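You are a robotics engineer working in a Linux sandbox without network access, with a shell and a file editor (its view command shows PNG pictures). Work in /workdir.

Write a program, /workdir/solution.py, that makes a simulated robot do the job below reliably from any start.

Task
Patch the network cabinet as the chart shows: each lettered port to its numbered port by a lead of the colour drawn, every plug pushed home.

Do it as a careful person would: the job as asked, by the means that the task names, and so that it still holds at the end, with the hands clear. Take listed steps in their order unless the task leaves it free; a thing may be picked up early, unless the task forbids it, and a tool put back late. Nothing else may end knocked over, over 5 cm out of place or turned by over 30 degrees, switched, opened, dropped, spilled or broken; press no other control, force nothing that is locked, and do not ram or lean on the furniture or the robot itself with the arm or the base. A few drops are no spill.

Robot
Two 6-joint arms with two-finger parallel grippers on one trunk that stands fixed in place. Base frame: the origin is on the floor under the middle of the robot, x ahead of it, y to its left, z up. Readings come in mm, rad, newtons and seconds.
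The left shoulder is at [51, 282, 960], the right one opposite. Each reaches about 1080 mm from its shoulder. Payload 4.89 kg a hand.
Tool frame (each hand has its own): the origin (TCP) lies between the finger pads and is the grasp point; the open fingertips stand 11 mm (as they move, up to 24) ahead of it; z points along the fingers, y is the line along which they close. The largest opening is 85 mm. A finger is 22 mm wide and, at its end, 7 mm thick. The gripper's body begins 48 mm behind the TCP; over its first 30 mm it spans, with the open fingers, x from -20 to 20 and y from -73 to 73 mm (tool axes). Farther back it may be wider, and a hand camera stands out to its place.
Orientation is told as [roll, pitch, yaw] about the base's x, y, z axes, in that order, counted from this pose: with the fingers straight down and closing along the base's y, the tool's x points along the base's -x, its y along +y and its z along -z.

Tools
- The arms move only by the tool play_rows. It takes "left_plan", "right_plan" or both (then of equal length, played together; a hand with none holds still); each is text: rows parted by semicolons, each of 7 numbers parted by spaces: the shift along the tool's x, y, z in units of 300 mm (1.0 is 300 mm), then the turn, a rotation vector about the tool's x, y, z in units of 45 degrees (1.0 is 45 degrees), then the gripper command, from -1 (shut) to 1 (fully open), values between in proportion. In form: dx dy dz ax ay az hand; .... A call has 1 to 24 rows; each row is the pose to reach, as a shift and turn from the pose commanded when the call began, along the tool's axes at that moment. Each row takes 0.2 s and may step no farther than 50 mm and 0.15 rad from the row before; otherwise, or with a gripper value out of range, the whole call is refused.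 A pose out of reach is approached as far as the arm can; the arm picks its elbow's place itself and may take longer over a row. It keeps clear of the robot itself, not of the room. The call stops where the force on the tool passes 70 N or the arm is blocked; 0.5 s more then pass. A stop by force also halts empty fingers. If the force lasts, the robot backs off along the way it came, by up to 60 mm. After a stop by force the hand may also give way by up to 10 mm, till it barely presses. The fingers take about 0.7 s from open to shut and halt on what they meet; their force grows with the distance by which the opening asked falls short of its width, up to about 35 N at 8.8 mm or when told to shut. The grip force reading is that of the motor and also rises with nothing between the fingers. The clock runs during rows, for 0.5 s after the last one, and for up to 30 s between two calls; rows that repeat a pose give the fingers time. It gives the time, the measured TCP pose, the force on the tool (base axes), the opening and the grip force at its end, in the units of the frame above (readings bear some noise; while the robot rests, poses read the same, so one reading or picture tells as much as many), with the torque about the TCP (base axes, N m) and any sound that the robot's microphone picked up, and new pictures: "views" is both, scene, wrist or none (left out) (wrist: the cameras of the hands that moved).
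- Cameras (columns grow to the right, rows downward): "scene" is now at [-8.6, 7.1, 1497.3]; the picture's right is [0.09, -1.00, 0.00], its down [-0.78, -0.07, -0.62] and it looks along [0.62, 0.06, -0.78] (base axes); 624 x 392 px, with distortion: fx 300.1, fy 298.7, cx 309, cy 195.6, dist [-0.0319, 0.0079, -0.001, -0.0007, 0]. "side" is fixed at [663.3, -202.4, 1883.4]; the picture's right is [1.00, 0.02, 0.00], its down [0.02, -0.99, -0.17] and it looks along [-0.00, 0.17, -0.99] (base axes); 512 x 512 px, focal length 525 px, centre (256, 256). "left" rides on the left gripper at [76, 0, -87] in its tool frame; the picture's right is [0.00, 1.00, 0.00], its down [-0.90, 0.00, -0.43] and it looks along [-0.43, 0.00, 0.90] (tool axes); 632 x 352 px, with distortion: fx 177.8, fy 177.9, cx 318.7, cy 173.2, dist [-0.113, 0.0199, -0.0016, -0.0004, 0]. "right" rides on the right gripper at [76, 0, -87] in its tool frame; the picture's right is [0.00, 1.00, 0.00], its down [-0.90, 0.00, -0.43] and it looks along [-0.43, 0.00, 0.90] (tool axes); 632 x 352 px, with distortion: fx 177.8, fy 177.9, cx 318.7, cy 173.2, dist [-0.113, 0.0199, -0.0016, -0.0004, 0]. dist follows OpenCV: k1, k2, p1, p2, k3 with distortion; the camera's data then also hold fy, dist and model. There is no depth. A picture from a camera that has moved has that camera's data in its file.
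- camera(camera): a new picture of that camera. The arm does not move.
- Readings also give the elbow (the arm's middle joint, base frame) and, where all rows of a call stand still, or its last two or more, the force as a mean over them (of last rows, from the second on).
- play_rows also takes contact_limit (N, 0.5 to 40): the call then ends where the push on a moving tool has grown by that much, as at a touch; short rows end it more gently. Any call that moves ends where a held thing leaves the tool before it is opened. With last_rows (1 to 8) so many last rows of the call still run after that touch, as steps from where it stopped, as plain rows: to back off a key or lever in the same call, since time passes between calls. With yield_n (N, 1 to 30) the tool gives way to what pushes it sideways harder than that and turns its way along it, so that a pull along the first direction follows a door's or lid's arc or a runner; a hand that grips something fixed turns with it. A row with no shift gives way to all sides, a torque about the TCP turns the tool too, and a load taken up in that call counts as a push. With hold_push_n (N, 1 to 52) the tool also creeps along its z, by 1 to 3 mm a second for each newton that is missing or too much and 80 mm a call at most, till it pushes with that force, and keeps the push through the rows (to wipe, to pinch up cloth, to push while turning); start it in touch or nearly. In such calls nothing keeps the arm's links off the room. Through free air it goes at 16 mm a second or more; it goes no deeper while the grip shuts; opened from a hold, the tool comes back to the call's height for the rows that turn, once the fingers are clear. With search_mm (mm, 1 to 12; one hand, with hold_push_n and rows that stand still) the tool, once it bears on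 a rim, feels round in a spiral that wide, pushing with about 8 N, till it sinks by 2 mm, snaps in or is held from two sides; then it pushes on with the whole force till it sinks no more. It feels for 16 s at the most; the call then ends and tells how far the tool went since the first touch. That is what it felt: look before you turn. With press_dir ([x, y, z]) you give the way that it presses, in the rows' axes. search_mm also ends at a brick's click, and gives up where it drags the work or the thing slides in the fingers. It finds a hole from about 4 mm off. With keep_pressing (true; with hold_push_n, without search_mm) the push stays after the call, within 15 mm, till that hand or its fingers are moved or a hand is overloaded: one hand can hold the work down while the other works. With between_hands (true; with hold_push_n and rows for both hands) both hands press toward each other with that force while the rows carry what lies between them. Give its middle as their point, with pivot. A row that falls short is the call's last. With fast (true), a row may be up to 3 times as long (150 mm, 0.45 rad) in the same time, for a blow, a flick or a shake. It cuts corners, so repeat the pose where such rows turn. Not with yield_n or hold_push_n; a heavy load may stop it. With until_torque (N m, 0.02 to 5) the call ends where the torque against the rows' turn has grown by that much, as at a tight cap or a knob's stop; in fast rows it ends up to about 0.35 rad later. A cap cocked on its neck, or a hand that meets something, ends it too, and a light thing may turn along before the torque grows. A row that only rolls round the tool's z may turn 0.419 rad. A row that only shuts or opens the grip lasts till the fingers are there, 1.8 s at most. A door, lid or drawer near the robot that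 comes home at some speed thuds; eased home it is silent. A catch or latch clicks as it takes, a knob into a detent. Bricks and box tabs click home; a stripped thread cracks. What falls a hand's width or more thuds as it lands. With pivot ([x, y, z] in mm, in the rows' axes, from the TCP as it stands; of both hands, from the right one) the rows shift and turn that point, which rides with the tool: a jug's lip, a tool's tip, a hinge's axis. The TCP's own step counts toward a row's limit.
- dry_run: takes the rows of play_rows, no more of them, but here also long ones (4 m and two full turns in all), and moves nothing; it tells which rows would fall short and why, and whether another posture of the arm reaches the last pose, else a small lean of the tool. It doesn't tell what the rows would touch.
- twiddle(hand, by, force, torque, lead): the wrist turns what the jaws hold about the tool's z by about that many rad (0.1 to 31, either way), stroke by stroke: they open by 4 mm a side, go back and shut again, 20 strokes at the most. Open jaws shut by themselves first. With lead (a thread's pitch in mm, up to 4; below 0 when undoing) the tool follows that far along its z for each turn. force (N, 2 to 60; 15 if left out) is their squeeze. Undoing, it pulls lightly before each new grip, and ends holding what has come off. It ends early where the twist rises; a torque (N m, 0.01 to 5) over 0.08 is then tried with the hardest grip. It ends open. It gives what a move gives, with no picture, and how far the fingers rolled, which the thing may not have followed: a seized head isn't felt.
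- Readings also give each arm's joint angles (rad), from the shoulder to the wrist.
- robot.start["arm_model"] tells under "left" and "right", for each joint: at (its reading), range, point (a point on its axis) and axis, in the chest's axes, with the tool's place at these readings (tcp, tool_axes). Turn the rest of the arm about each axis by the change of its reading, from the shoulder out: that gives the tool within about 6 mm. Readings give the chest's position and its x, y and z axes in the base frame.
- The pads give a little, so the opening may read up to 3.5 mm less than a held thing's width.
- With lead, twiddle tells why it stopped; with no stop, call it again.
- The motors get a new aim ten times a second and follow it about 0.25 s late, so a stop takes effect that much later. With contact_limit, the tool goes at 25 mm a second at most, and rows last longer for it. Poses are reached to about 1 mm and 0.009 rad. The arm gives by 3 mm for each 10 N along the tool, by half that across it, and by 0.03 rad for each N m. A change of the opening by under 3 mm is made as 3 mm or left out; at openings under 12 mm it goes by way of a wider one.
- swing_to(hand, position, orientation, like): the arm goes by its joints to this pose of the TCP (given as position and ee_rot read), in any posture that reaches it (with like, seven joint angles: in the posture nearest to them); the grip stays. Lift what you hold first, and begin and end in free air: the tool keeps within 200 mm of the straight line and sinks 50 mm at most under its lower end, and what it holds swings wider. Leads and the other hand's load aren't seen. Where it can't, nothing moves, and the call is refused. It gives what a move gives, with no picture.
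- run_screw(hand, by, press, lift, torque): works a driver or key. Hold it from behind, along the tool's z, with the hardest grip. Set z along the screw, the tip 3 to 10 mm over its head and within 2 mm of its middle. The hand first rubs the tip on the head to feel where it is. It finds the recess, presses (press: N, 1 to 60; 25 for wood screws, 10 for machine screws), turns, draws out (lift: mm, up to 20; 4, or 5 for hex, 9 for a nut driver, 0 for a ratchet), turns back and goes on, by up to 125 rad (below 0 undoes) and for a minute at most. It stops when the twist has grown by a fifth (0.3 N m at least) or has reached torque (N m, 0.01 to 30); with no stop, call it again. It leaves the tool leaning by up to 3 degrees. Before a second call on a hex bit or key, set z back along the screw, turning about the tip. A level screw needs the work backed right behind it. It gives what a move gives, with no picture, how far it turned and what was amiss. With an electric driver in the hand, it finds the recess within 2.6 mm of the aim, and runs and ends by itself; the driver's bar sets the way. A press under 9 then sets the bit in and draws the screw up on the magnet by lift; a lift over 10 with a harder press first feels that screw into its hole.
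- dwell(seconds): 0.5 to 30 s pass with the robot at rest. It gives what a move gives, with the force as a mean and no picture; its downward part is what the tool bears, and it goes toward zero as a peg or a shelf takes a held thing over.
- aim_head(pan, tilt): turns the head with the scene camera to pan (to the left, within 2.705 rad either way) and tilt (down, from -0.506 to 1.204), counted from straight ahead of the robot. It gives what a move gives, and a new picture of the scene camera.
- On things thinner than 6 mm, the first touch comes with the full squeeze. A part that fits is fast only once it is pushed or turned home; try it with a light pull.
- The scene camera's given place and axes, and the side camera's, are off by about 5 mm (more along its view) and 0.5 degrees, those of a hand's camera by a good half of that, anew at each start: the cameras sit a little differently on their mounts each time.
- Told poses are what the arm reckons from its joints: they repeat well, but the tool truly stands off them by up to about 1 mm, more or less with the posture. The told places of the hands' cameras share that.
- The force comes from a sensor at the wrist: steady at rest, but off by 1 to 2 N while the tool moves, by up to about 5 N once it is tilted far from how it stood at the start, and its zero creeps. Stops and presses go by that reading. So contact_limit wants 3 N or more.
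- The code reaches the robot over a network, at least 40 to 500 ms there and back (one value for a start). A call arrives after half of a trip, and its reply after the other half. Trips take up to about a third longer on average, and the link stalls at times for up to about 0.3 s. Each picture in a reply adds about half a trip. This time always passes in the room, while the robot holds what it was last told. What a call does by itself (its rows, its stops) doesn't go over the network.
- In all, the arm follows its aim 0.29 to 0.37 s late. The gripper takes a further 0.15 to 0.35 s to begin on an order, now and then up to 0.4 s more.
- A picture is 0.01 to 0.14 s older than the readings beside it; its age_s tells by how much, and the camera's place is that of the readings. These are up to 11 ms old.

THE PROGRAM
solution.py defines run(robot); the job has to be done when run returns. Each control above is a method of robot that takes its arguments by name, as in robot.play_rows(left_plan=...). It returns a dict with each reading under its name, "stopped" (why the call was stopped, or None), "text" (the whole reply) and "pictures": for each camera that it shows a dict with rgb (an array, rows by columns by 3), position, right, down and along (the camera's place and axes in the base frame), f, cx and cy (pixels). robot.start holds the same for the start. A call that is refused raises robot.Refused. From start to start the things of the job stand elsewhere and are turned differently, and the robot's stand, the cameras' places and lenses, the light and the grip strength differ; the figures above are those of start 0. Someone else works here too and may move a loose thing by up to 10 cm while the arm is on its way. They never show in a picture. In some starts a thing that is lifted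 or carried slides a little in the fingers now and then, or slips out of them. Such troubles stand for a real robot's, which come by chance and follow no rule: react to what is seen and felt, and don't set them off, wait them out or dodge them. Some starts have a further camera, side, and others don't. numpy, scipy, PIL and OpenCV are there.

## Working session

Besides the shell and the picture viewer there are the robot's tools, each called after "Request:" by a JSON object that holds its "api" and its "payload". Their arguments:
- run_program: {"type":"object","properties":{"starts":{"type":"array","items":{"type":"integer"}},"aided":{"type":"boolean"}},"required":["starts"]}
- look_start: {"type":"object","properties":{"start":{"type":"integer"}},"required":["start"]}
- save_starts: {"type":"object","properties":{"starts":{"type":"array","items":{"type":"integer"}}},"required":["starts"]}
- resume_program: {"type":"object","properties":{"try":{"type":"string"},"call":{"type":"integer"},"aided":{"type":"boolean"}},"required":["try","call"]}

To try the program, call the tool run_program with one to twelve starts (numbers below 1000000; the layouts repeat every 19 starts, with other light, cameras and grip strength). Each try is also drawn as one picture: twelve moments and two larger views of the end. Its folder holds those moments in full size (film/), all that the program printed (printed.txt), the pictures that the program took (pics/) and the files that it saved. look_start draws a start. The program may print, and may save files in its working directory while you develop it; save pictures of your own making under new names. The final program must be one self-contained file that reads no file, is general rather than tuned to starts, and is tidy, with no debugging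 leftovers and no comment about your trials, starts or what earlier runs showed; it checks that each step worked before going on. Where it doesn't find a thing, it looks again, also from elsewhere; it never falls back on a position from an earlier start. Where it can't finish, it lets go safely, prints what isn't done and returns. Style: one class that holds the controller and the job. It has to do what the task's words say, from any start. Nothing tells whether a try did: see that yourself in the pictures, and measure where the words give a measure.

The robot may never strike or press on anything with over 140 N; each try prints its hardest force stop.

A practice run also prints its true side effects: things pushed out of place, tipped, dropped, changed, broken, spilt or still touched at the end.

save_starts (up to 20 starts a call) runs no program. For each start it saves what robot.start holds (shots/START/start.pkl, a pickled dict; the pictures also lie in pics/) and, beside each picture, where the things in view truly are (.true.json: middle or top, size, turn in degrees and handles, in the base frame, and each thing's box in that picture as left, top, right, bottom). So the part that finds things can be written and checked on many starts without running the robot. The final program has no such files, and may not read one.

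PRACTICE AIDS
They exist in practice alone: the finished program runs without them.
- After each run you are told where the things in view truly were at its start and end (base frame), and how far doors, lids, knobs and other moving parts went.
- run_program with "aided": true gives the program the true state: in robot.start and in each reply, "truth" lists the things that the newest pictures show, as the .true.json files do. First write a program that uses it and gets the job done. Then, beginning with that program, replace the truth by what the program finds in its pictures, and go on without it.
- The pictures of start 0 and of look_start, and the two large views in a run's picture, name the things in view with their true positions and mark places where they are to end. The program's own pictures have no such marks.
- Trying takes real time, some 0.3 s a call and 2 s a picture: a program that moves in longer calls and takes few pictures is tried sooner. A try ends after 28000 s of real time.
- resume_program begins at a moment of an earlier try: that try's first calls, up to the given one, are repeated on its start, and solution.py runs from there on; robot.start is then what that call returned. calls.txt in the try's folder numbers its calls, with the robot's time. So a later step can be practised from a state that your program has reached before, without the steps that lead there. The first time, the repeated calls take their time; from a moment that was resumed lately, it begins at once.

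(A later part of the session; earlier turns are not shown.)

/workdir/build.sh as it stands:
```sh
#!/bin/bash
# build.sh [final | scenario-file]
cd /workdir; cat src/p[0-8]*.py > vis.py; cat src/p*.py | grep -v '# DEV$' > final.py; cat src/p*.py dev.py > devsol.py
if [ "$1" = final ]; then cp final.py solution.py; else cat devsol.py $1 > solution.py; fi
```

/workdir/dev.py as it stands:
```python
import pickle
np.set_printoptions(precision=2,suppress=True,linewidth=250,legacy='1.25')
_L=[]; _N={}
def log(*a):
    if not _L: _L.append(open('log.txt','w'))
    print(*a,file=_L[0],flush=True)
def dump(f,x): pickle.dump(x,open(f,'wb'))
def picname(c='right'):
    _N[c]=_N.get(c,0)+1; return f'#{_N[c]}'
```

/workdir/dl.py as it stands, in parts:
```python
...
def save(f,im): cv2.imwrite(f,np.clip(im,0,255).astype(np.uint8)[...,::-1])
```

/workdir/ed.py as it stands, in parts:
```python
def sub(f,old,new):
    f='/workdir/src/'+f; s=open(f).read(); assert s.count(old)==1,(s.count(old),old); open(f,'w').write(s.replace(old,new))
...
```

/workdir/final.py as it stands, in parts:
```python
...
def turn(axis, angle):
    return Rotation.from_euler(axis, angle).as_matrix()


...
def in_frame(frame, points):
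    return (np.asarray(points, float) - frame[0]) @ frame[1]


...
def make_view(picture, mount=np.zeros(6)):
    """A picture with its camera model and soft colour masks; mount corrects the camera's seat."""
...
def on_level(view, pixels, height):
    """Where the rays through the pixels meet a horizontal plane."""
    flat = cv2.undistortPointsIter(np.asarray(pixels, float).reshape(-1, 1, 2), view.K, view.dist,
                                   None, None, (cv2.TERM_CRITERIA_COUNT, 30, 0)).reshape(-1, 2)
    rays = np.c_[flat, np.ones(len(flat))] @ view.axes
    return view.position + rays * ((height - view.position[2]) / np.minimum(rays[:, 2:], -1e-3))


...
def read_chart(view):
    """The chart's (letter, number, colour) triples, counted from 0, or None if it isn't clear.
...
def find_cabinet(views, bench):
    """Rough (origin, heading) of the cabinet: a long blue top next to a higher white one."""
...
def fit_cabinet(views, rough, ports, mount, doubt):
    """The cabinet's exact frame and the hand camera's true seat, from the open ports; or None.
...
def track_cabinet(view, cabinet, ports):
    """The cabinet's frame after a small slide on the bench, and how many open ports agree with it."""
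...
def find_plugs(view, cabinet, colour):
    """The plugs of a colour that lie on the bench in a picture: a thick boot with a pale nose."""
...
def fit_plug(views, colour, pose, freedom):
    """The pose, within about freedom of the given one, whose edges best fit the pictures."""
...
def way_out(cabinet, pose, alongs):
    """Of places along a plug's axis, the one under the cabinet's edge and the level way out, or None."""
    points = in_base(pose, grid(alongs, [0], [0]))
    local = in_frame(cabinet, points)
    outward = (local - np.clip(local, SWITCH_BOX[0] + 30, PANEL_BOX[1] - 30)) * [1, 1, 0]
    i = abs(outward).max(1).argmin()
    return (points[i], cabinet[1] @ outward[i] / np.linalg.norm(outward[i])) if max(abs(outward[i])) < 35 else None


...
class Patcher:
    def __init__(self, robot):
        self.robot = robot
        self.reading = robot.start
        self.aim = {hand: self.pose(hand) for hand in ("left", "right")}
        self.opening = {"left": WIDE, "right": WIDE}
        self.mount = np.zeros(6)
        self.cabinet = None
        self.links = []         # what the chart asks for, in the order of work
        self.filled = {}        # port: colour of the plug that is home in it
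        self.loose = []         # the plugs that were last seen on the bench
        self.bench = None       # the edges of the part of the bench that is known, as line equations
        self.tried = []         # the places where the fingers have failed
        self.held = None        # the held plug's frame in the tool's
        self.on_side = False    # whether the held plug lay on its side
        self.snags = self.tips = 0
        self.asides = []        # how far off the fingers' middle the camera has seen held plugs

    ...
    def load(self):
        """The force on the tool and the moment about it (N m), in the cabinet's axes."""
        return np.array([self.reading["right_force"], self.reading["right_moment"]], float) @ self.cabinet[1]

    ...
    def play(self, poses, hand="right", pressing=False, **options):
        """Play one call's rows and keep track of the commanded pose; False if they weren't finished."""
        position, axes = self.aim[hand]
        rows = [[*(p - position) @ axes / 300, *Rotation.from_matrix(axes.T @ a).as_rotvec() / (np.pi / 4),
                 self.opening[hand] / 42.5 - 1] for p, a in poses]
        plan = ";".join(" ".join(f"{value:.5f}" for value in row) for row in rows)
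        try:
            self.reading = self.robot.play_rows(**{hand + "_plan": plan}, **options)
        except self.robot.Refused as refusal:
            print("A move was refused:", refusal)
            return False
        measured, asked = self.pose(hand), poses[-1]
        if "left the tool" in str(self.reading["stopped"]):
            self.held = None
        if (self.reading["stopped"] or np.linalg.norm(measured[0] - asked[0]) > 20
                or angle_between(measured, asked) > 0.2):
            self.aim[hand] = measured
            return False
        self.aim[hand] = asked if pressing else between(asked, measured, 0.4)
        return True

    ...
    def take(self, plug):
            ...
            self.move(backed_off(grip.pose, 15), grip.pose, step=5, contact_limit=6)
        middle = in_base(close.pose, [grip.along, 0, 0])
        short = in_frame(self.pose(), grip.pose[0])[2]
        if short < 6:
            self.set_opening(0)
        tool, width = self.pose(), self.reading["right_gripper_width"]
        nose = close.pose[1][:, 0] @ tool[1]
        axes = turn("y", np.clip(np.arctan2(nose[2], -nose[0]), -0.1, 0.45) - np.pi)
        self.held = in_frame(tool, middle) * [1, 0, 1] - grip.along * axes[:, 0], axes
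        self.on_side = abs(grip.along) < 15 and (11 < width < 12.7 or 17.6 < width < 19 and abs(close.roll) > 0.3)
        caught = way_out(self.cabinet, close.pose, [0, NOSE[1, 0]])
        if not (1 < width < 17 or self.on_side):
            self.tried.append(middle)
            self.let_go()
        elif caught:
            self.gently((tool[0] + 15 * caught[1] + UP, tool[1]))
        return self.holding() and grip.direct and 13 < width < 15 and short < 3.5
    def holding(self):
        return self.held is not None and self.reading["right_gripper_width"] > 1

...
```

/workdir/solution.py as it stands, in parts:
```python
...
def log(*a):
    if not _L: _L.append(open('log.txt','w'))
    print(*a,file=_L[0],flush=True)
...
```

```bash
cd /workdir && grep -n "self.held = None\|self.held is\|self.held = in_frame" src/p9_job.py; python3 - <<'E'
from ed import *
sub('p6_arm.py','''    return (points[i], cabinet[1] @ outward[i] / np.linalg.norm(outward[i])) if max(abs(outward[i])) < 35 else None''',
'''    if not 0 < max(abs(outward[i])) < 35:
        return None
    return points[i], cabinet[1] @ outward[i] / np.linalg.norm(outward[i])''')
sub(J,'''        self.held = None        # the held plug's frame in the tool's
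''','''        self.gripping = False
        self.held = None        # the held plug's frame in the tool's
''')
sub(J,'''        if "left the tool" in str(self.reading["stopped"]):
            self.held = None
''','''        if "left the tool" in str(self.reading["stopped"]):
            self.gripping = False
''')
sub(J,'''        self.held = in_frame(tool, middle)''','''        self.gripping = True
        self.held = in_frame(tool, middle)''')
sub(J,'return self.held is not None and','return self.gripping and')
sub(J,'''        self.held = None
        self.set_opening''','''        self.gripping = False
        self.set_opening''')
sub('p1_geom.py','''    """Where the rays through the pixels meet a horizontal plane."""
''','''    """Where the rays through the pixels meet a horizontal plane."""
    if not len(pixels):
        return np.empty((0, 3))
''')
E
./build.sh final; python3 - <<'E'
import pickle,glob,numpy as np,warnings
warnings.simplefilter('error')
from final import *
f=sorted(glob.glob('shots/*/start.pkl'))[0]; s=pickle.load(open(f,'rb'))
p=dict(s['pictures']['scene']); v=make_view(p)
print(find_cabinet([v],745.))
for val in (0,128,255):
    p['rgb']=np.full_like(p['rgb'],val); v=make_view(p)
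    print(val,read_chart(v),find_cabinet([v],745.))
    q=dict(s['pictures']['right']); q['rgb']=np.full_like(q['rgb'],val); w=make_view(q)
    cab=(np.array([660.,-100,742]),turn('z',1.57))
    print(fit_cabinet([w],cab,list(range(16)),np.zeros(6),4.), track_cabinet(w,cab,[3])[1], find_plugs(w,cab,0), fit_plug([w],0,(np.array([2000.,0,742]),np.eye(3)),[5,5,3,.3,.2,.3])[1], fit_plug([w],0,(np.array([560.,-220,742]),np.eye(3)),[5,5,3,.3,.2,.3])[1])
E
grep -n "held" src/p9_job.py | grep DEV | cut -c1-120
```

```text
18:        self.held = None        # the held plug's frame in the tool's
49:            self.held = None
378:        self.held = in_frame(tool, middle) * [1, 0, 1] - grip.along * axes[:, 0], axes
390:        return self.held is not None and self.reading["right_gripper_width"] > 1
410:        self.held = None
(array([686.45056282,  51.85737601, 744.99995827]), np.float64(1.5592855401095935))
0 None None
None 0 [] 1.0 0.0
128 None None
None 0 [] 1.0 0.0
255 None None
None 0 [] 1.0 0.0
382:        log('  grip', width, 'along', grip.along, 'skew', grip.skew, self.held[0].round(1), round(nose[2], 2), grip.
599:        _l = []; _h = self.held[1]  # DEV
613:        log('  push', ' '.join(_l), tip.round(1), force.round(), Rotation.from_matrix(_h.T @ self.held[1]).as_rotvecException ignored in: <_io.FileIO name='shots/0/start.pkl' mode='rb' closefd=True>
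Traceback (most recent call last):
  File "<stdin>", line 4, in <module>
ResourceWarning: unclosed file <_io.BufferedReader name='shots/0/start.pkl'>
```

```bash
cd /workdir && ./build.sh final && python3 -c "import solution" && grep -c "DEV\|log(" solution.py; awk 'length>120' solution.py; rm -rf src_029 && cp -r src src_029 && cp solution.py final_v8.py
```

```text
0
```

Request:
{"api": "run_program", "payload": {"starts": [1902,2038,3806,5707,7612,9513,19017,38000,57009,76015,95016,190004]}}

```text
start 1902: the program ran to its end; ended at 1282 s after 564 calls; force stops 0; side effects: none; picture: runs/029_start1902/film.png
truly, at the start (base frame, mm): blue patch lead middle [451.0, -136.0, 745.0]; blue plug middle [546.0, -150.0, 748.0], turned -96.0 degrees; blue plug middle [551.0, -106.0, 748.0], turned -97.0 degrees; yellow patch lead middle [998.0, -187.0, 744.0]; yellow plug middle [906.0, -147.0, 748.0], turned 54.0 degrees; yellow plug middle [932.0, -112.0, 748.0], turned 54.0 degrees; blue patch lead middle [334.0, -121.0, 745.0]; blue plug middle [434.0, -104.0, 748.0], turned -68.0 degrees; blue plug middle [417.0, -63.0, 748.0], turned -68.0 degrees; green patch lead middle [887.0, -79.0, 745.0]; green plug middle [784.0, -99.0, 748.0], turned 71.0 degrees; green plug middle [799.0, -58.0, 748.0], turned 70.0 degrees; red patch lead middle [325.0, -2.0, 745.0]; red plug middle [425.0, -19.0, 748.0], turned -87.0 degrees; red plug middle [423.0, 25.0, 748.0], turned -87.0 degrees; yellow patch lead middle [955.0, 18.0, 745.0]
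truly, at the end (base frame, mm): blue patch lead middle [595.0, -29.0, 772.0]; blue plug middle [583.0, 69.0, 832.0], turned -5.0 degrees; blue plug middle [548.0, 5.0, 777.0], turned -5.0 degrees; yellow patch lead middle [682.0, -59.0, 800.0]; yellow plug middle [728.0, -8.0, 777.0], turned -5.0 degrees; yellow plug middle [673.0, 62.0, 832.0], turned -4.0 degrees; blue patch lead middle [567.0, -43.0, 814.0]; blue plug middle [524.0, 73.0, 832.0], turned -2.0 degrees; blue plug middle [578.0, 3.0, 777.0], turned -6.0 degrees; green patch lead middle [671.0, -15.0, 810.0]; green plug middle [639.0, 0.0, 777.0], turned -4.0 degrees; green plug middle [614.0, 67.0, 832.0], turned -2.0 degrees; red patch lead middle [640.0, -56.0, 801.0]; red plug middle [642.0, 65.0, 832.0], turned -6.0 degrees; red plug middle [609.0, 2.0, 777.0], turned -2.0 degrees; yellow patch lead middle [498.0, -37.0, 804.0]

start 2038: the program ran to its end; ended at 1417 s after 596 calls; force stops 0; side effects: none; picture: runs/029_start2038/film.png
truly, at the start (base frame, mm): blue patch lead middle [424.0, -8.0, 745.0]; blue plug middle [485.0, -89.0, 748.0], turned -130.0 degrees; blue plug middle [514.0, -55.0, 748.0], turned -130.0 degrees; yellow patch lead middle [843.0, -316.0, 745.0]; yellow plug middle [746.0, -287.0, 748.0], turned 61.0 degrees; yellow plug middle [768.0, -248.0, 748.0], turned 60.0 degrees; blue patch lead middle [407.0, 165.0, 746.0]; blue plug middle [407.0, 67.0, 748.0], turned -162.0 degrees; blue plug middle [472.0, 78.0, 748.0], turned -153.0 degrees; green patch lead middle [920.0, -257.0, 745.0]; green plug middle [822.0, -231.0, 748.0], turned 62.0 degrees; green plug middle [843.0, -192.0, 748.0], turned 62.0 degrees; red patch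 lead middle [442.0, 176.0, 746.0]; red plug middle [519.0, 102.0, 748.0], turned -125.0 degrees; red plug middle [530.0, 143.0, 748.0], turned -127.0 degrees; yellow patch lead middle [939.0, -193.0, 745.0]
truly, at the end (base frame, mm): blue patch lead middle [571.0, -71.0, 790.0]; blue plug middle [643.0, 23.0, 832.0], turned -40.0 degrees; blue plug middle [578.0, -4.0, 777.0], turned -41.0 degrees; yellow patch lead middle [513.0, -16.0, 810.0]; yellow plug middle [620.0, 45.0, 832.0], turned -44.0 degrees; yellow plug middle [555.0, 16.0, 777.0], turned -40.0 degrees; blue patch lead middle [557.0, -56.0, 800.0]; blue plug middle [598.0, 63.0, 832.0], turned -40.0 degrees; blue plug middle [599.0, -24.0, 777.0], turned -44.0 degrees; green patch lead middle [611.0, -108.0, 814.0]; green plug middle [643.0, -64.0, 777.0], turned -44.0 degrees; green plug middle [665.0, 3.0, 832.0], turned -40.0 degrees; red patch lead middle [617.0, -102.0, 811.0]; red plug middle [686.0, -17.0, 832.0], turned 136.0 degrees; red plug middle [621.0, -44.0, 777.0], turned 136.0 degrees; yellow patch lead middle [646.0, -142.0, 804.0]

start 3806: the program ran to its end; ended at 1517 s after 641 calls; force stops 0; side effects: none; picture: runs/029_start3806/film.png
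truly, at the start (base frame, mm): blue patch lead middle [395.0, -98.0, 745.0]; blue plug middle [477.0, -158.0, 748.0], turned -113.0 degrees; blue plug middle [495.0, -118.0, 748.0], turned -113.0 degrees; yellow patch lead middle [896.0, -202.0, 746.0]; yellow plug middle [796.0, -221.0, 748.0], turned 88.0 degrees; yellow plug middle [799.0, -177.0, 748.0], turned 88.0 degrees; blue patch lead middle [289.0, -58.0, 745.0]; blue plug middle [384.0, -94.0, 748.0], turned -97.0 degrees; blue plug middle [391.0, -51.0, 748.0], turned -98.0 degrees; green patch lead middle [974.0, -177.0, 745.0]; green plug middle [879.0, -144.0, 748.0], turned 56.0 degrees; green plug middle [901.0, -106.0, 748.0], turned 58.0 degrees; red patch lead middle [323.0, 8.0, 745.0]; red plug middle [419.0, -22.0, 748.0], turned -95.0 degrees; red plug middle [423.0, 22.0, 748.0], turned -95.0 degrees; yellow patch lead middle [938.0, -60.0, 745.0]
truly, at the end (base frame, mm): blue patch lead middle [584.0, -129.0, 776.0]; blue plug middle [588.0, -15.0, 832.0], turned 1.0 degrees; blue plug middle [562.0, -82.0, 777.0], turned 1.0 degrees; yellow patch lead middle [527.0, -137.0, 809.0]; yellow plug middle [558.0, -17.0, 832.0], turned 1.0 degrees; yellow plug middle [534.0, -84.0, 777.0], turned 6.0 degrees; blue patch lead middle [564.0, -136.0, 816.0]; blue plug middle [529.0, -19.0, 832.0], turned 4.0 degrees; blue plug middle [593.0, -80.0, 777.0], turned 4.0 degrees; green patch lead middle [671.0, -123.0, 800.0]; green plug middle [619.0, -13.0, 832.0], turned -175.0 degrees; green plug middle [652.0, -76.0, 777.0], turned -178.0 degrees; red patch lead middle [664.0, -129.0, 797.0]; red plug middle [648.0, -12.0, 832.0], turned 1.0 degrees; red plug middle [622.0, -78.0, 777.0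], turned 2.0 degrees; yellow patch lead middle [702.0, -129.0, 797.0]

start 5707: the program ran to its end; ended at 1365 s after 564 calls; force stops 0; side effects: none; picture: runs/029_start5707/film.png
truly, at the start (base frame, mm): blue patch lead middle [416.0, -12.0, 745.0]; blue plug middle [487.0, -85.0, 748.0], turned -123.0 degrees; blue plug middle [511.0, -48.0, 748.0], turned -123.0 degrees; yellow patch lead middle [828.0, -336.0, 745.0]; yellow plug middle [742.0, -284.0, 748.0], turned 46.0 degrees; yellow plug middle [772.0, -252.0, 748.0], turned 46.0 degrees; blue patch lead middle [435.0, 115.0, 745.0]; blue plug middle [466.0, 18.0, 748.0], turned -149.0 degrees; blue plug middle [504.0, 40.0, 748.0], turned -150.0 degrees; green patch lead middle [893.0, -302.0, 745.0]; green plug middle [817.0, -236.0, 748.0], turned 37.0 degrees; green plug middle [852.0, -210.0, 748.0], turned 37.0 degrees; red patch lead middle [474.0, 223.0, 745.0]; red plug middle [491.0, 124.0, 748.0], turned -157.0 degrees; red plug middle [532.0, 141.0, 748.0], turned -158.0 degrees; yellow patch lead middle [852.0, -164.0, 748.0]
truly, at the end (base frame, mm): blue patch lead middle [618.0, -33.0, 778.0]; blue plug middle [700.0, 51.0, 832.0], turned -37.0 degrees; blue plug middle [638.0, 15.0, 777.0], turned -38.0 degrees; yellow patch lead middle [723.0, -114.0, 802.0]; yellow plug middle [785.0, -89.0, 777.0], turned -36.0 degrees; yellow plug middle [774.0, -1.0, 832.0], turned -36.0 degrees; blue patch lead middle [595.0, -19.0, 814.0]; blue plug middle [651.0, 85.0, 832.0], turned -34.0 degrees; blue plug middle [663.0, -2.0, 777.0], turned -35.0 degrees; green patch lead middle [689.0, -84.0, 795.0]; green plug middle [711.0, -36.0, 777.0],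 turned -38.0 degrees; green plug middle [726.0, 33.0, 832.0], turned -33.0 degrees; red patch lead middle [690.0, -85.0, 793.0]; red plug middle [749.0, 16.0, 832.0], turned -37.0 degrees; red plug middle [687.0, -19.0, 777.0], turned -35.0 degrees; yellow patch lead middle [611.0, -25.0, 778.0]

start 7612: the program ran to its end; ended at 1482 s after 582 calls; force stops 0; side effects: none; picture: runs/029_start7612/film.png
truly, at the start (base frame, mm): blue patch lead middle [433.0, -24.0, 745.0]; blue plug middle [505.0, -95.0, 748.0], turned -122.0 degrees; blue plug middle [529.0, -58.0, 748.0], turned -122.0 degrees; yellow patch lead middle [787.0, -283.0, 745.0]; yellow plug middle [708.0, -222.0, 748.0], turned 42.0 degrees; yellow plug middle [741.0, -192.0, 748.0], turned 42.0 degrees; blue patch lead middle [526.0, 72.0, 751.0]; blue plug middle [565.0, -19.0, 748.0], turned -145.0 degrees; blue plug middle [602.0, 6.0, 748.0], turned -145.0 degrees; green patch lead middle [897.0, -326.0, 745.0]; green plug middle [817.0, -264.0, 748.0], turned 40.0 degrees; green plug middle [851.0, -236.0, 748.0], turned 40.0 degrees; red patch lead middle [417.0, 150.0, 745.0]; red plug middle [490.0, 80.0, 748.0], turned -121.0 degrees; red plug middle [513.0, 118.0, 748.0], turned -121.0 degrees; yellow patch lead middle [973.0, -253.0, 747.0]
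truly, at the end (base frame, mm): blue patch lead middle [638.0, -58.0, 799.0]; blue plug middle [674.0, 63.0, 832.0], turned -35.0 degrees; blue plug middle [680.0, -25.0, 777.0], turned -40.0 degrees; yellow patch lead middle [592.0, -17.0, 809.0]; yellow plug middle [697.0, 46.0, 832.0], turned -40.0 degrees; yellow plug middle [634.0, 12.0, 777.0], turned -36.0 degrees; blue patch lead middle [653.0, -73.0, 791.0]; blue plug middle [721.0, 27.0, 832.0], turned -36.0 degrees; blue plug middle [657.0, -7.0, 777.0], turned -36.0 degrees; green patch lead middle [712.0, -109.0, 798.0]; green plug middle [728.0, -62.0, 777.0], turned -40.0 degrees; green plug middle [745.0, 8.0, 832.0], turned -36.0 degrees; red patch lead middle [700.0, -107.0, 792.0]; red plug middle [768.0, -9.0, 832.0], turned -39.0 degrees; red plug middle [704.0, -43.0, 777.0], turned -39.0 degrees; yellow patch lead middle [737.0, -139.0, 803.0]

start 9513: the program ran to its end; ended at 1504 s after 620 calls; force stops 0; side effects: none; picture: runs/029_start9513/film.png
truly, at the start (base frame, mm): blue patch lead middle [460.0, -164.0, 745.0]; blue plug middle [557.0, -132.0, 748.0], turned -59.0 degrees; blue plug middle [534.0, -94.0, 748.0], turned -59.0 degrees; yellow patch lead middle [866.0, -68.0, 746.0]; yellow plug middle [788.0, -112.0, 748.0], turned 126.0 degrees; yellow plug middle [762.0, -77.0, 748.0], turned 126.0 degrees; blue patch lead middle [359.0, -142.0, 745.0]; blue plug middle [459.0, -159.0, 748.0], turned -87.0 degrees; blue plug middle [457.0, -115.0, 748.0], turned -87.0 degrees; green patch lead middle [958.0, -67.0, 745.0]; green plug middle [858.0, -79.0, 748.0], turned 84.0 degrees; green plug middle [862.0, -35.0, 748.0], turned 84.0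 degrees; red patch lead middle [347.0, -7.0, 745.0]; red plug middle [447.0, -22.0, 748.0], turned -86.0 degrees; red plug middle [444.0, 22.0, 748.0], turned -86.0 degrees; yellow patch lead middle [974.0, 64.0, 745.0]
truly, at the end (base frame, mm): blue patch lead middle [627.0, -102.0, 790.0]; blue plug middle [608.0, 15.0, 832.0], turned 7.0 degrees; blue plug middle [583.0, -51.0, 777.0], turned 6.0 degrees; yellow patch lead middle [521.0, -85.0, 808.0]; yellow plug middle [577.0, 13.0, 832.0], turned 3.0 degrees; yellow plug middle [553.0, -54.0, 777.0], turned 7.0 degrees; blue patch lead middle [603.0, -103.0, 801.0]; blue plug middle [548.0, 11.0, 832.0], turned 7.0 degrees; blue plug middle [612.0, -49.0, 777.0], turned 2.0 degrees; green patch lead middle [684.0, -92.0, 786.0]; green plug middle [672.0, -44.0, 777.0], turned 2.0 degrees; green plug middle [638.0, 18.0, 832.0], turned 7.0 degrees; red patch lead middle [688.0, -92.0, 786.0]; red plug middle [667.0, 19.0, 832.0], turned 3.0 degrees; red plug middle [643.0, -47.0, 777.0], turned 5.0 degrees; yellow patch lead middle [758.0, -86.0, 794.0]

start 19017: the program ran to its end; ended at 1537 s after 599 calls; force stops 0; side effects: none; picture: runs/029_start19017/film.png
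truly, at the start (base frame, mm): blue patch lead middle [346.0, -143.0, 745.0]; blue plug middle [437.0, -186.0, 748.0], turned -102.0 degrees; blue plug middle [447.0, -143.0, 748.0], turned -102.0 degrees; yellow patch lead middle [922.0, -206.0, 745.0]; yellow plug middle [821.0, -208.0, 748.0], turned 78.0 degrees; yellow plug middle [830.0, -165.0, 748.0], turned 78.0 degrees; blue patch lead middle [265.0, -42.0, 745.0]; blue plug middle [356.0, -87.0, 748.0], turned -103.0 degrees; blue plug middle [366.0, -44.0, 748.0], turned -103.0 degrees; green patch lead middle [943.0, -120.0, 745.0]; green plug middle [843.0, -133.0, 748.0], turned 85.0 degrees; green plug middle [847.0, -89.0, 748.0], turned 85.0 degrees; red patch lead middle [358.0, 1.0, 745.0]; red plug middle [432.0, -70.0, 748.0], turned -114.0 degrees; red plug middle [450.0, -30.0, 748.0], turned -114.0 degrees; yellow patch lead middle [978.0, -36.0, 745.0]
truly, at the end (base frame, mm): blue patch lead middle [595.0, -140.0, 789.0]; blue plug middle [603.0, -23.0, 832.0], turned -5.0 degrees; blue plug middle [565.0, -83.0, 777.0], turned -8.0 degrees; yellow patch lead middle [563.0, -139.0, 795.0]; yellow plug middle [535.0, -80.0, 777.0], turned -8.0 degrees; yellow plug middle [574.0, -18.0, 832.0], turned -5.0 degrees; blue patch lead middle [561.0, -140.0, 800.0]; blue plug middle [544.0, -15.0, 832.0], turned -6.0 degrees; blue plug middle [594.0, -86.0, 777.0], turned -9.0 degrees; green patch lead middle [656.0, -146.0, 791.0]; green plug middle [654.0, -93.0, 777.0], turned -9.0 degrees; green plug middle [633.0, -26.0, 832.0], turned -5.0 degrees; red patch lead middle [654.0, -145.0, 790.0]; red plug middle [662.0, -29.0, 832.0], turned -9.0 degrees; red plug middle [625.0, -90.0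, 777.0], turned -6.0 degrees; yellow patch lead middle [738.0, -149.0, 800.0]

start 38000: the program ran to its end; ended at 1558 s after 643 calls; force stops 0; side effects: none; picture: runs/029_start38000/film.png
truly, at the start (base frame, mm): blue patch lead middle [450.0, 0.0, 746.0]; blue plug middle [546.0, -24.0, 748.0], turned -97.0 degrees; blue plug middle [552.0, 20.0, 748.0], turned -97.0 degrees; yellow patch lead middle [1001.0, -170.0, 745.0]; yellow plug middle [901.0, -179.0, 748.0], turned 83.0 degrees; yellow plug middle [906.0, -135.0, 748.0], turned 83.0 degrees; blue patch lead middle [433.0, -63.0, 745.0]; blue plug middle [528.0, -100.0, 748.0], turned -98.0 degrees; blue plug middle [534.0, -56.0, 748.0], turned -98.0 degrees; green patch lead middle [942.0, -58.0, 745.0]; green plug middle [842.0, -78.0, 748.0], turned 89.0 degrees; green plug middle [843.0, -34.0, 748.0], turned 89.0 degrees; red patch lead middle [366.0, 14.0, 745.0]; red plug middle [463.0, -11.0, 748.0], turned -92.0 degrees; red plug middle [465.0, 33.0, 748.0], turned -92.0 degrees; yellow patch lead middle [844.0, -40.0, 746.0]
truly, at the end (base frame, mm): blue patch lead middle [607.0, -9.0, 783.0]; blue plug middle [642.0, 43.0, 777.0], turned 0.0 degrees; blue plug middle [581.0, 108.0, 832.0], turned -3.0 degrees; yellow patch lead middle [559.0, 4.0, 794.0]; yellow plug middle [612.0, 108.0, 832.0], turned -1.0 degrees; yellow plug middle [582.0, 43.0, 777.0], turned 1.0 degrees; blue patch lead middle [595.0, -2.0, 792.0]; blue plug middle [612.0, 43.0, 777.0], turned 1.0 degrees; blue plug middle [643.0, 107.0, 832.0], turned 1.0 degrees; green patch lead middle [712.0, -2.0, 792.0]; green plug middle [761.0, 106.0, 832.0], turned -3.0 degrees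; green plug middle [732.0, 42.0, 777.0], turned 2.0 degrees; red patch lead middle [749.0, -9.0, 806.0]; red plug middle [762.0, 42.0, 777.0], turned 2.0 degrees; red plug middle [791.0, 106.0, 832.0], turned -3.0 degrees; yellow patch lead middle [785.0, -7.0, 795.0]

start 57009: the program ran to its end; ended at 1584 s after 624 calls; force stops 0; side effects: none; picture: runs/029_start57009/film.png
truly, at the start (base frame, mm): blue patch lead middle [468.0, -98.0, 745.0]; blue plug middle [560.0, -80.0, 748.0], turned -78.0 degrees; blue plug middle [551.0, -37.0, 748.0], turned -78.0 degrees; yellow patch lead middle [953.0, 3.0, 746.0]; yellow plug middle [866.0, -61.0, 748.0], turned 116.0 degrees; yellow plug middle [861.0, -13.0, 748.0], turned 119.0 degrees; blue patch lead middle [385.0, -41.0, 745.0]; blue plug middle [485.0, -53.0, 748.0], turned -84.0 degrees; blue plug middle [481.0, -9.0, 748.0], turned -84.0 degrees; green patch lead middle [980.0, 70.0, 745.0]; green plug middle [895.0, 27.0, 748.0], turned 98.0 degrees; green plug middle [874.0, 64.0, 748.0], turned 105.0 degrees; red patch lead middle [308.0, 16.0, 745.0]; red plug middle [408.0, 30.0, 748.0], turned -69.0 degrees; red plug middle [392.0, 72.0, 748.0], turned -69.0 degrees; yellow patch lead middle [965.0, 131.0, 745.0]
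truly, at the end (base frame, mm): blue patch lead middle [653.0, 16.0, 771.0]; blue plug middle [608.0, 102.0, 832.0], turned 12.0 degrees; blue plug middle [594.0, 32.0, 777.0], turned 12.0 degrees; yellow patch lead middle [557.0, -18.0, 787.0]; yellow plug middle [579.0, 95.0, 832.0], turned 12.0 degrees; yellow plug middle [566.0, 25.0, 777.0], turned 16.0 degrees; blue patch lead middle [624.0, -11.0, 813.0]; blue plug middle [551.0, 89.0, 832.0], turned 16.0 degrees; blue plug middle [623.0, 38.0, 777.0], turned 11.0 degrees; green patch lead middle [688.0, 25.0, 818.0]; green plug middle [683.0, 54.0, 777.0], turned -164.0 degrees; green plug middle [638.0, 110.0, 832.0], turned -166.0 degrees; red patch lead middle [687.0, -2.0, 785.0]; red plug middle [666.0, 116.0, 832.0], turned 12.0 degrees; red plug middle [652.0, 46.0, 777.0], turned 12.0 degrees; yellow patch lead middle [740.0, 13.0, 799.0]

start 76015: the program ran to its end; ended at 1570 s after 687 calls; force stops 0; side effects: none; picture: runs/029_start76015/film.png
truly, at the start (base frame, mm): blue patch lead middle [451.0, -152.0, 745.0]; blue plug middle [552.0, -160.0, 748.0], turned -82.0 degrees; blue plug middle [545.0, -117.0, 748.0], turned -82.0 degrees; yellow patch lead middle [970.0, -168.0, 745.0]; yellow plug middle [869.0, -170.0, 748.0], turned 79.0 degrees; yellow plug middle [878.0, -127.0, 748.0], turned 79.0 degrees; blue patch lead middle [313.0, -113.0, 745.0]; blue plug middle [414.0, -119.0, 748.0], turned -82.0 degrees; blue plug middle [407.0, -75.0, 748.0], turned -80.0 degrees; green patch lead middle [799.0, -10.0, 745.0]; green plug middle [738.0, -91.0, 748.0], turned 131.0 degrees; green plug middle [709.0, -58.0, 748.0], turned 131.0 degrees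; red patch lead middle [327.0, -39.0, 745.0]; red plug middle [429.0, -31.0, 748.0], turned -72.0 degrees; red plug middle [414.0, 11.0, 748.0], turned -73.0 degrees; yellow patch lead middle [982.0, 33.0, 745.0]
truly, at the end (base frame, mm): blue patch lead middle [531.0, -41.0, 797.0]; blue plug middle [552.0, 4.0, 777.0], turned -5.0 degrees; blue plug middle [589.0, 65.0, 832.0], turned -5.0 degrees; yellow patch lead middle [682.0, -66.0, 801.0]; yellow plug middle [730.0, -16.0, 777.0], turned -9.0 degrees; yellow plug middle [678.0, 55.0, 832.0], turned -4.0 degrees; blue patch lead middle [551.0, -36.0, 777.0]; blue plug middle [582.0, 0.0, 777.0], turned -4.0 degrees; blue plug middle [528.0, 72.0, 832.0], turned -8.0 degrees; green patch lead middle [657.0, -47.0, 795.0]; green plug middle [641.0, -5.0, 777.0], turned -8.0 degrees; green plug middle [619.0, 62.0, 832.0], turned -4.0 degrees; red patch lead middle [733.0, -69.0, 788.0]; red plug middle [738.0, 48.0, 832.0], turned -5.0 degrees; red plug middle [700.0, -13.0, 777.0], turned -7.0 degrees; yellow patch lead middle [498.0, -30.0, 786.0]

start 95016: the program ran to its end; ended at 1552 s after 629 calls; force stops 0; side effects: none; picture: runs/029_start95016/film.png
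truly, at the start (base frame, mm): blue patch lead middle [320.0, -117.0, 745.0]; blue plug middle [419.0, -141.0, 748.0], turned -91.0 degrees; blue plug middle [419.0, -97.0, 748.0], turned -91.0 degrees; yellow patch lead middle [996.0, -188.0, 745.0]; yellow plug middle [895.0, -188.0, 748.0], turned 78.0 degrees; yellow plug middle [905.0, -145.0, 748.0], turned 78.0 degrees; blue patch lead middle [440.0, -72.0, 745.0]; blue plug middle [543.0, -90.0, 748.0], turned -72.0 degrees; blue plug middle [530.0, -48.0, 748.0], turned -72.0 degrees; green patch lead middle [873.0, -118.0, 745.0]; green plug middle [768.0, -120.0, 748.0], turned 58.0 degrees; green plug middle [792.0, -83.0, 748.0], turned 58.0 degrees; red patch lead middle [327.0, 80.0, 746.0]; red plug middle [404.0, 23.0, 748.0], turned -112.0 degrees; red plug middle [428.0, 54.0, 748.0], turned -111.0 degrees; yellow patch lead middle [976.0, -19.0, 745.0]
truly, at the end (base frame, mm): blue patch lead middle [550.0, -48.0, 798.0]; blue plug middle [545.0, 75.0, 832.0], turned -12.0 degrees; blue plug middle [588.0, -2.0, 777.0], turned -15.0 degrees; yellow patch lead middle [673.0, -78.0, 814.0]; yellow plug middle [734.0, -37.0, 777.0], turned -15.0 degrees; yellow plug middle [691.0, 41.0, 832.0], turned -14.0 degrees; blue patch lead middle [566.0, -58.0, 795.0]; blue plug middle [604.0, 61.0, 832.0], turned -11.0 degrees; blue plug middle [560.0, 4.0, 777.0], turned -12.0 degrees; green patch lead middle [690.0, -23.0, 807.0]; green plug middle [647.0, -16.0, 777.0], turned -13.0 degrees; green plug middle [633.0, 54.0, 832.0], turned -11.0 degrees; red patch lead middle [636.0, -64.0, 779.0]; red plug middle [661.0, 47.0, 831.0], turned -15.0 degrees; red plug middle [617.0, -8.0, 777.0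], turned -15.0 degrees; yellow patch lead middle [500.0, -29.0, 802.0]

start 190004: the program ran to its end; ended at 1575 s after 682 calls; force stops 0; side effects: none; picture: runs/029_start190004/film.png
truly, at the start (base frame, mm): blue patch lead middle [341.0, -160.0, 745.0]; blue plug middle [442.0, -162.0, 748.0], turned -79.0 degrees; blue plug middle [434.0, -119.0, 748.0], turned -79.0 degrees; yellow patch lead middle [922.0, -77.0, 750.0]; yellow plug middle [843.0, -137.0, 748.0], turned 115.0 degrees; yellow plug middle [824.0, -97.0, 748.0], turned 115.0 degrees; blue patch lead middle [444.0, -130.0, 750.0]; blue plug middle [544.0, -130.0, 748.0], turned -78.0 degrees; blue plug middle [535.0, -87.0, 748.0], turned -78.0 degrees; green patch lead middle [1003.0, -68.0, 745.0]; green plug middle [904.0, -45.0, 748.0], turned 64.0 degrees; green plug middle [924.0, -5.0, 748.0], turned 64.0 degrees; red patch lead middle [313.0, -15.0, 745.0]; red plug middle [414.0, -15.0, 748.0], turned -77.0 degrees; red plug middle [405.0, 28.0, 748.0], turned -77.0 degrees; yellow patch lead middle [947.0, 36.0, 745.0]
truly, at the end (base frame, mm): blue patch lead middle [613.0, -98.0, 793.0]; blue plug middle [541.0, 4.0, 832.0], turned 15.0 degrees; blue plug middle [613.0, -46.0, 777.0], turned 11.0 degrees; yellow patch lead middle [552.0, -109.0, 794.0]; yellow plug middle [569.0, 10.0, 832.0], turned 11.0 degrees; yellow plug middle [556.0, -60.0, 777.0], turned 14.0 degrees; blue patch lead middle [632.0, -98.0, 790.0]; blue plug middle [600.0, 17.0, 832.0], turned 15.0 degrees; blue plug middle [585.0, -53.0, 777.0], turned 15.0 degrees; green patch lead middle [690.0, -80.0, 790.0]; green plug middle [672.0, -33.0, 777.0], turned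 11.0 degrees; green plug middle [629.0, 24.0, 832.0], turned 15.0 degrees; red patch lead middle [694.0, -78.0, 785.0]; red plug middle [657.0, 30.0, 832.0], turned 12.0 degrees; red plug middle [644.0, -40.0, 777.0], turned 14.0 degrees; yellow patch lead middle [774.0, -50.0, 793.0]
```

```bash
cd /workdir; cmp solution.py final_v8.py && echo same; wc -c runs/029_*/printed.txt | tail -13; cat > endpics.py <<'E'
import sys,glob
from PIL import Image,ImageDraw
run=sys.argv[1]
ds=sorted(glob.glob(f'runs/{run}_start*'),key=lambda d:int(d.split('start')[1]))
W=Image.new('RGB',(640*3,480*((len(ds)+2)//3))); C=Image.new('RGB',(480*4,392*((len(ds)+3)//4)))
num=lambda f:int(f.split('/')[-1].split('_')[0])
for i,d in enumerate(ds):
    f=sorted(glob.glob(d+'/pics/*_right.png'),key=num)[-2]
    im=Image.open(f).crop((158,0,478,240)).rotate(180).resize((640,480),Image.LANCZOS)
    ImageDraw.Draw(im).text((5,465),d,fill=(0,0,0)); W.paste(im,(640*(i%3),480*(i//3)))
    f=sorted(glob.glob(d+'/pics/*_scene.png'),key=num)[1]
    im=Image.open(f).crop((60,0,540,392)); ImageDraw.Draw(im).text((5,5),d,fill=(255,255,0)); C.paste(im,(480*(i%4),392*(i//4)))
W.save('/tmp/m.png'); C.save('/tmp/c.png')
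E
python3 endpics.py 029
```

```text
same
0 runs/029_start190004/printed.txt
0 runs/029_start19017/printed.txt
0 runs/029_start1902/printed.txt
0 runs/029_start2038/printed.txt
0 runs/029_start38000/printed.txt
0 runs/029_start3806/printed.txt
0 runs/029_start57009/printed.txt
0 runs/029_start5707/printed.txt
0 runs/029_start76015/printed.txt
0 runs/029_start7612/printed.txt
0 runs/029_start95016/printed.txt
0 runs/029_start9513/printed.txt
0 total
```

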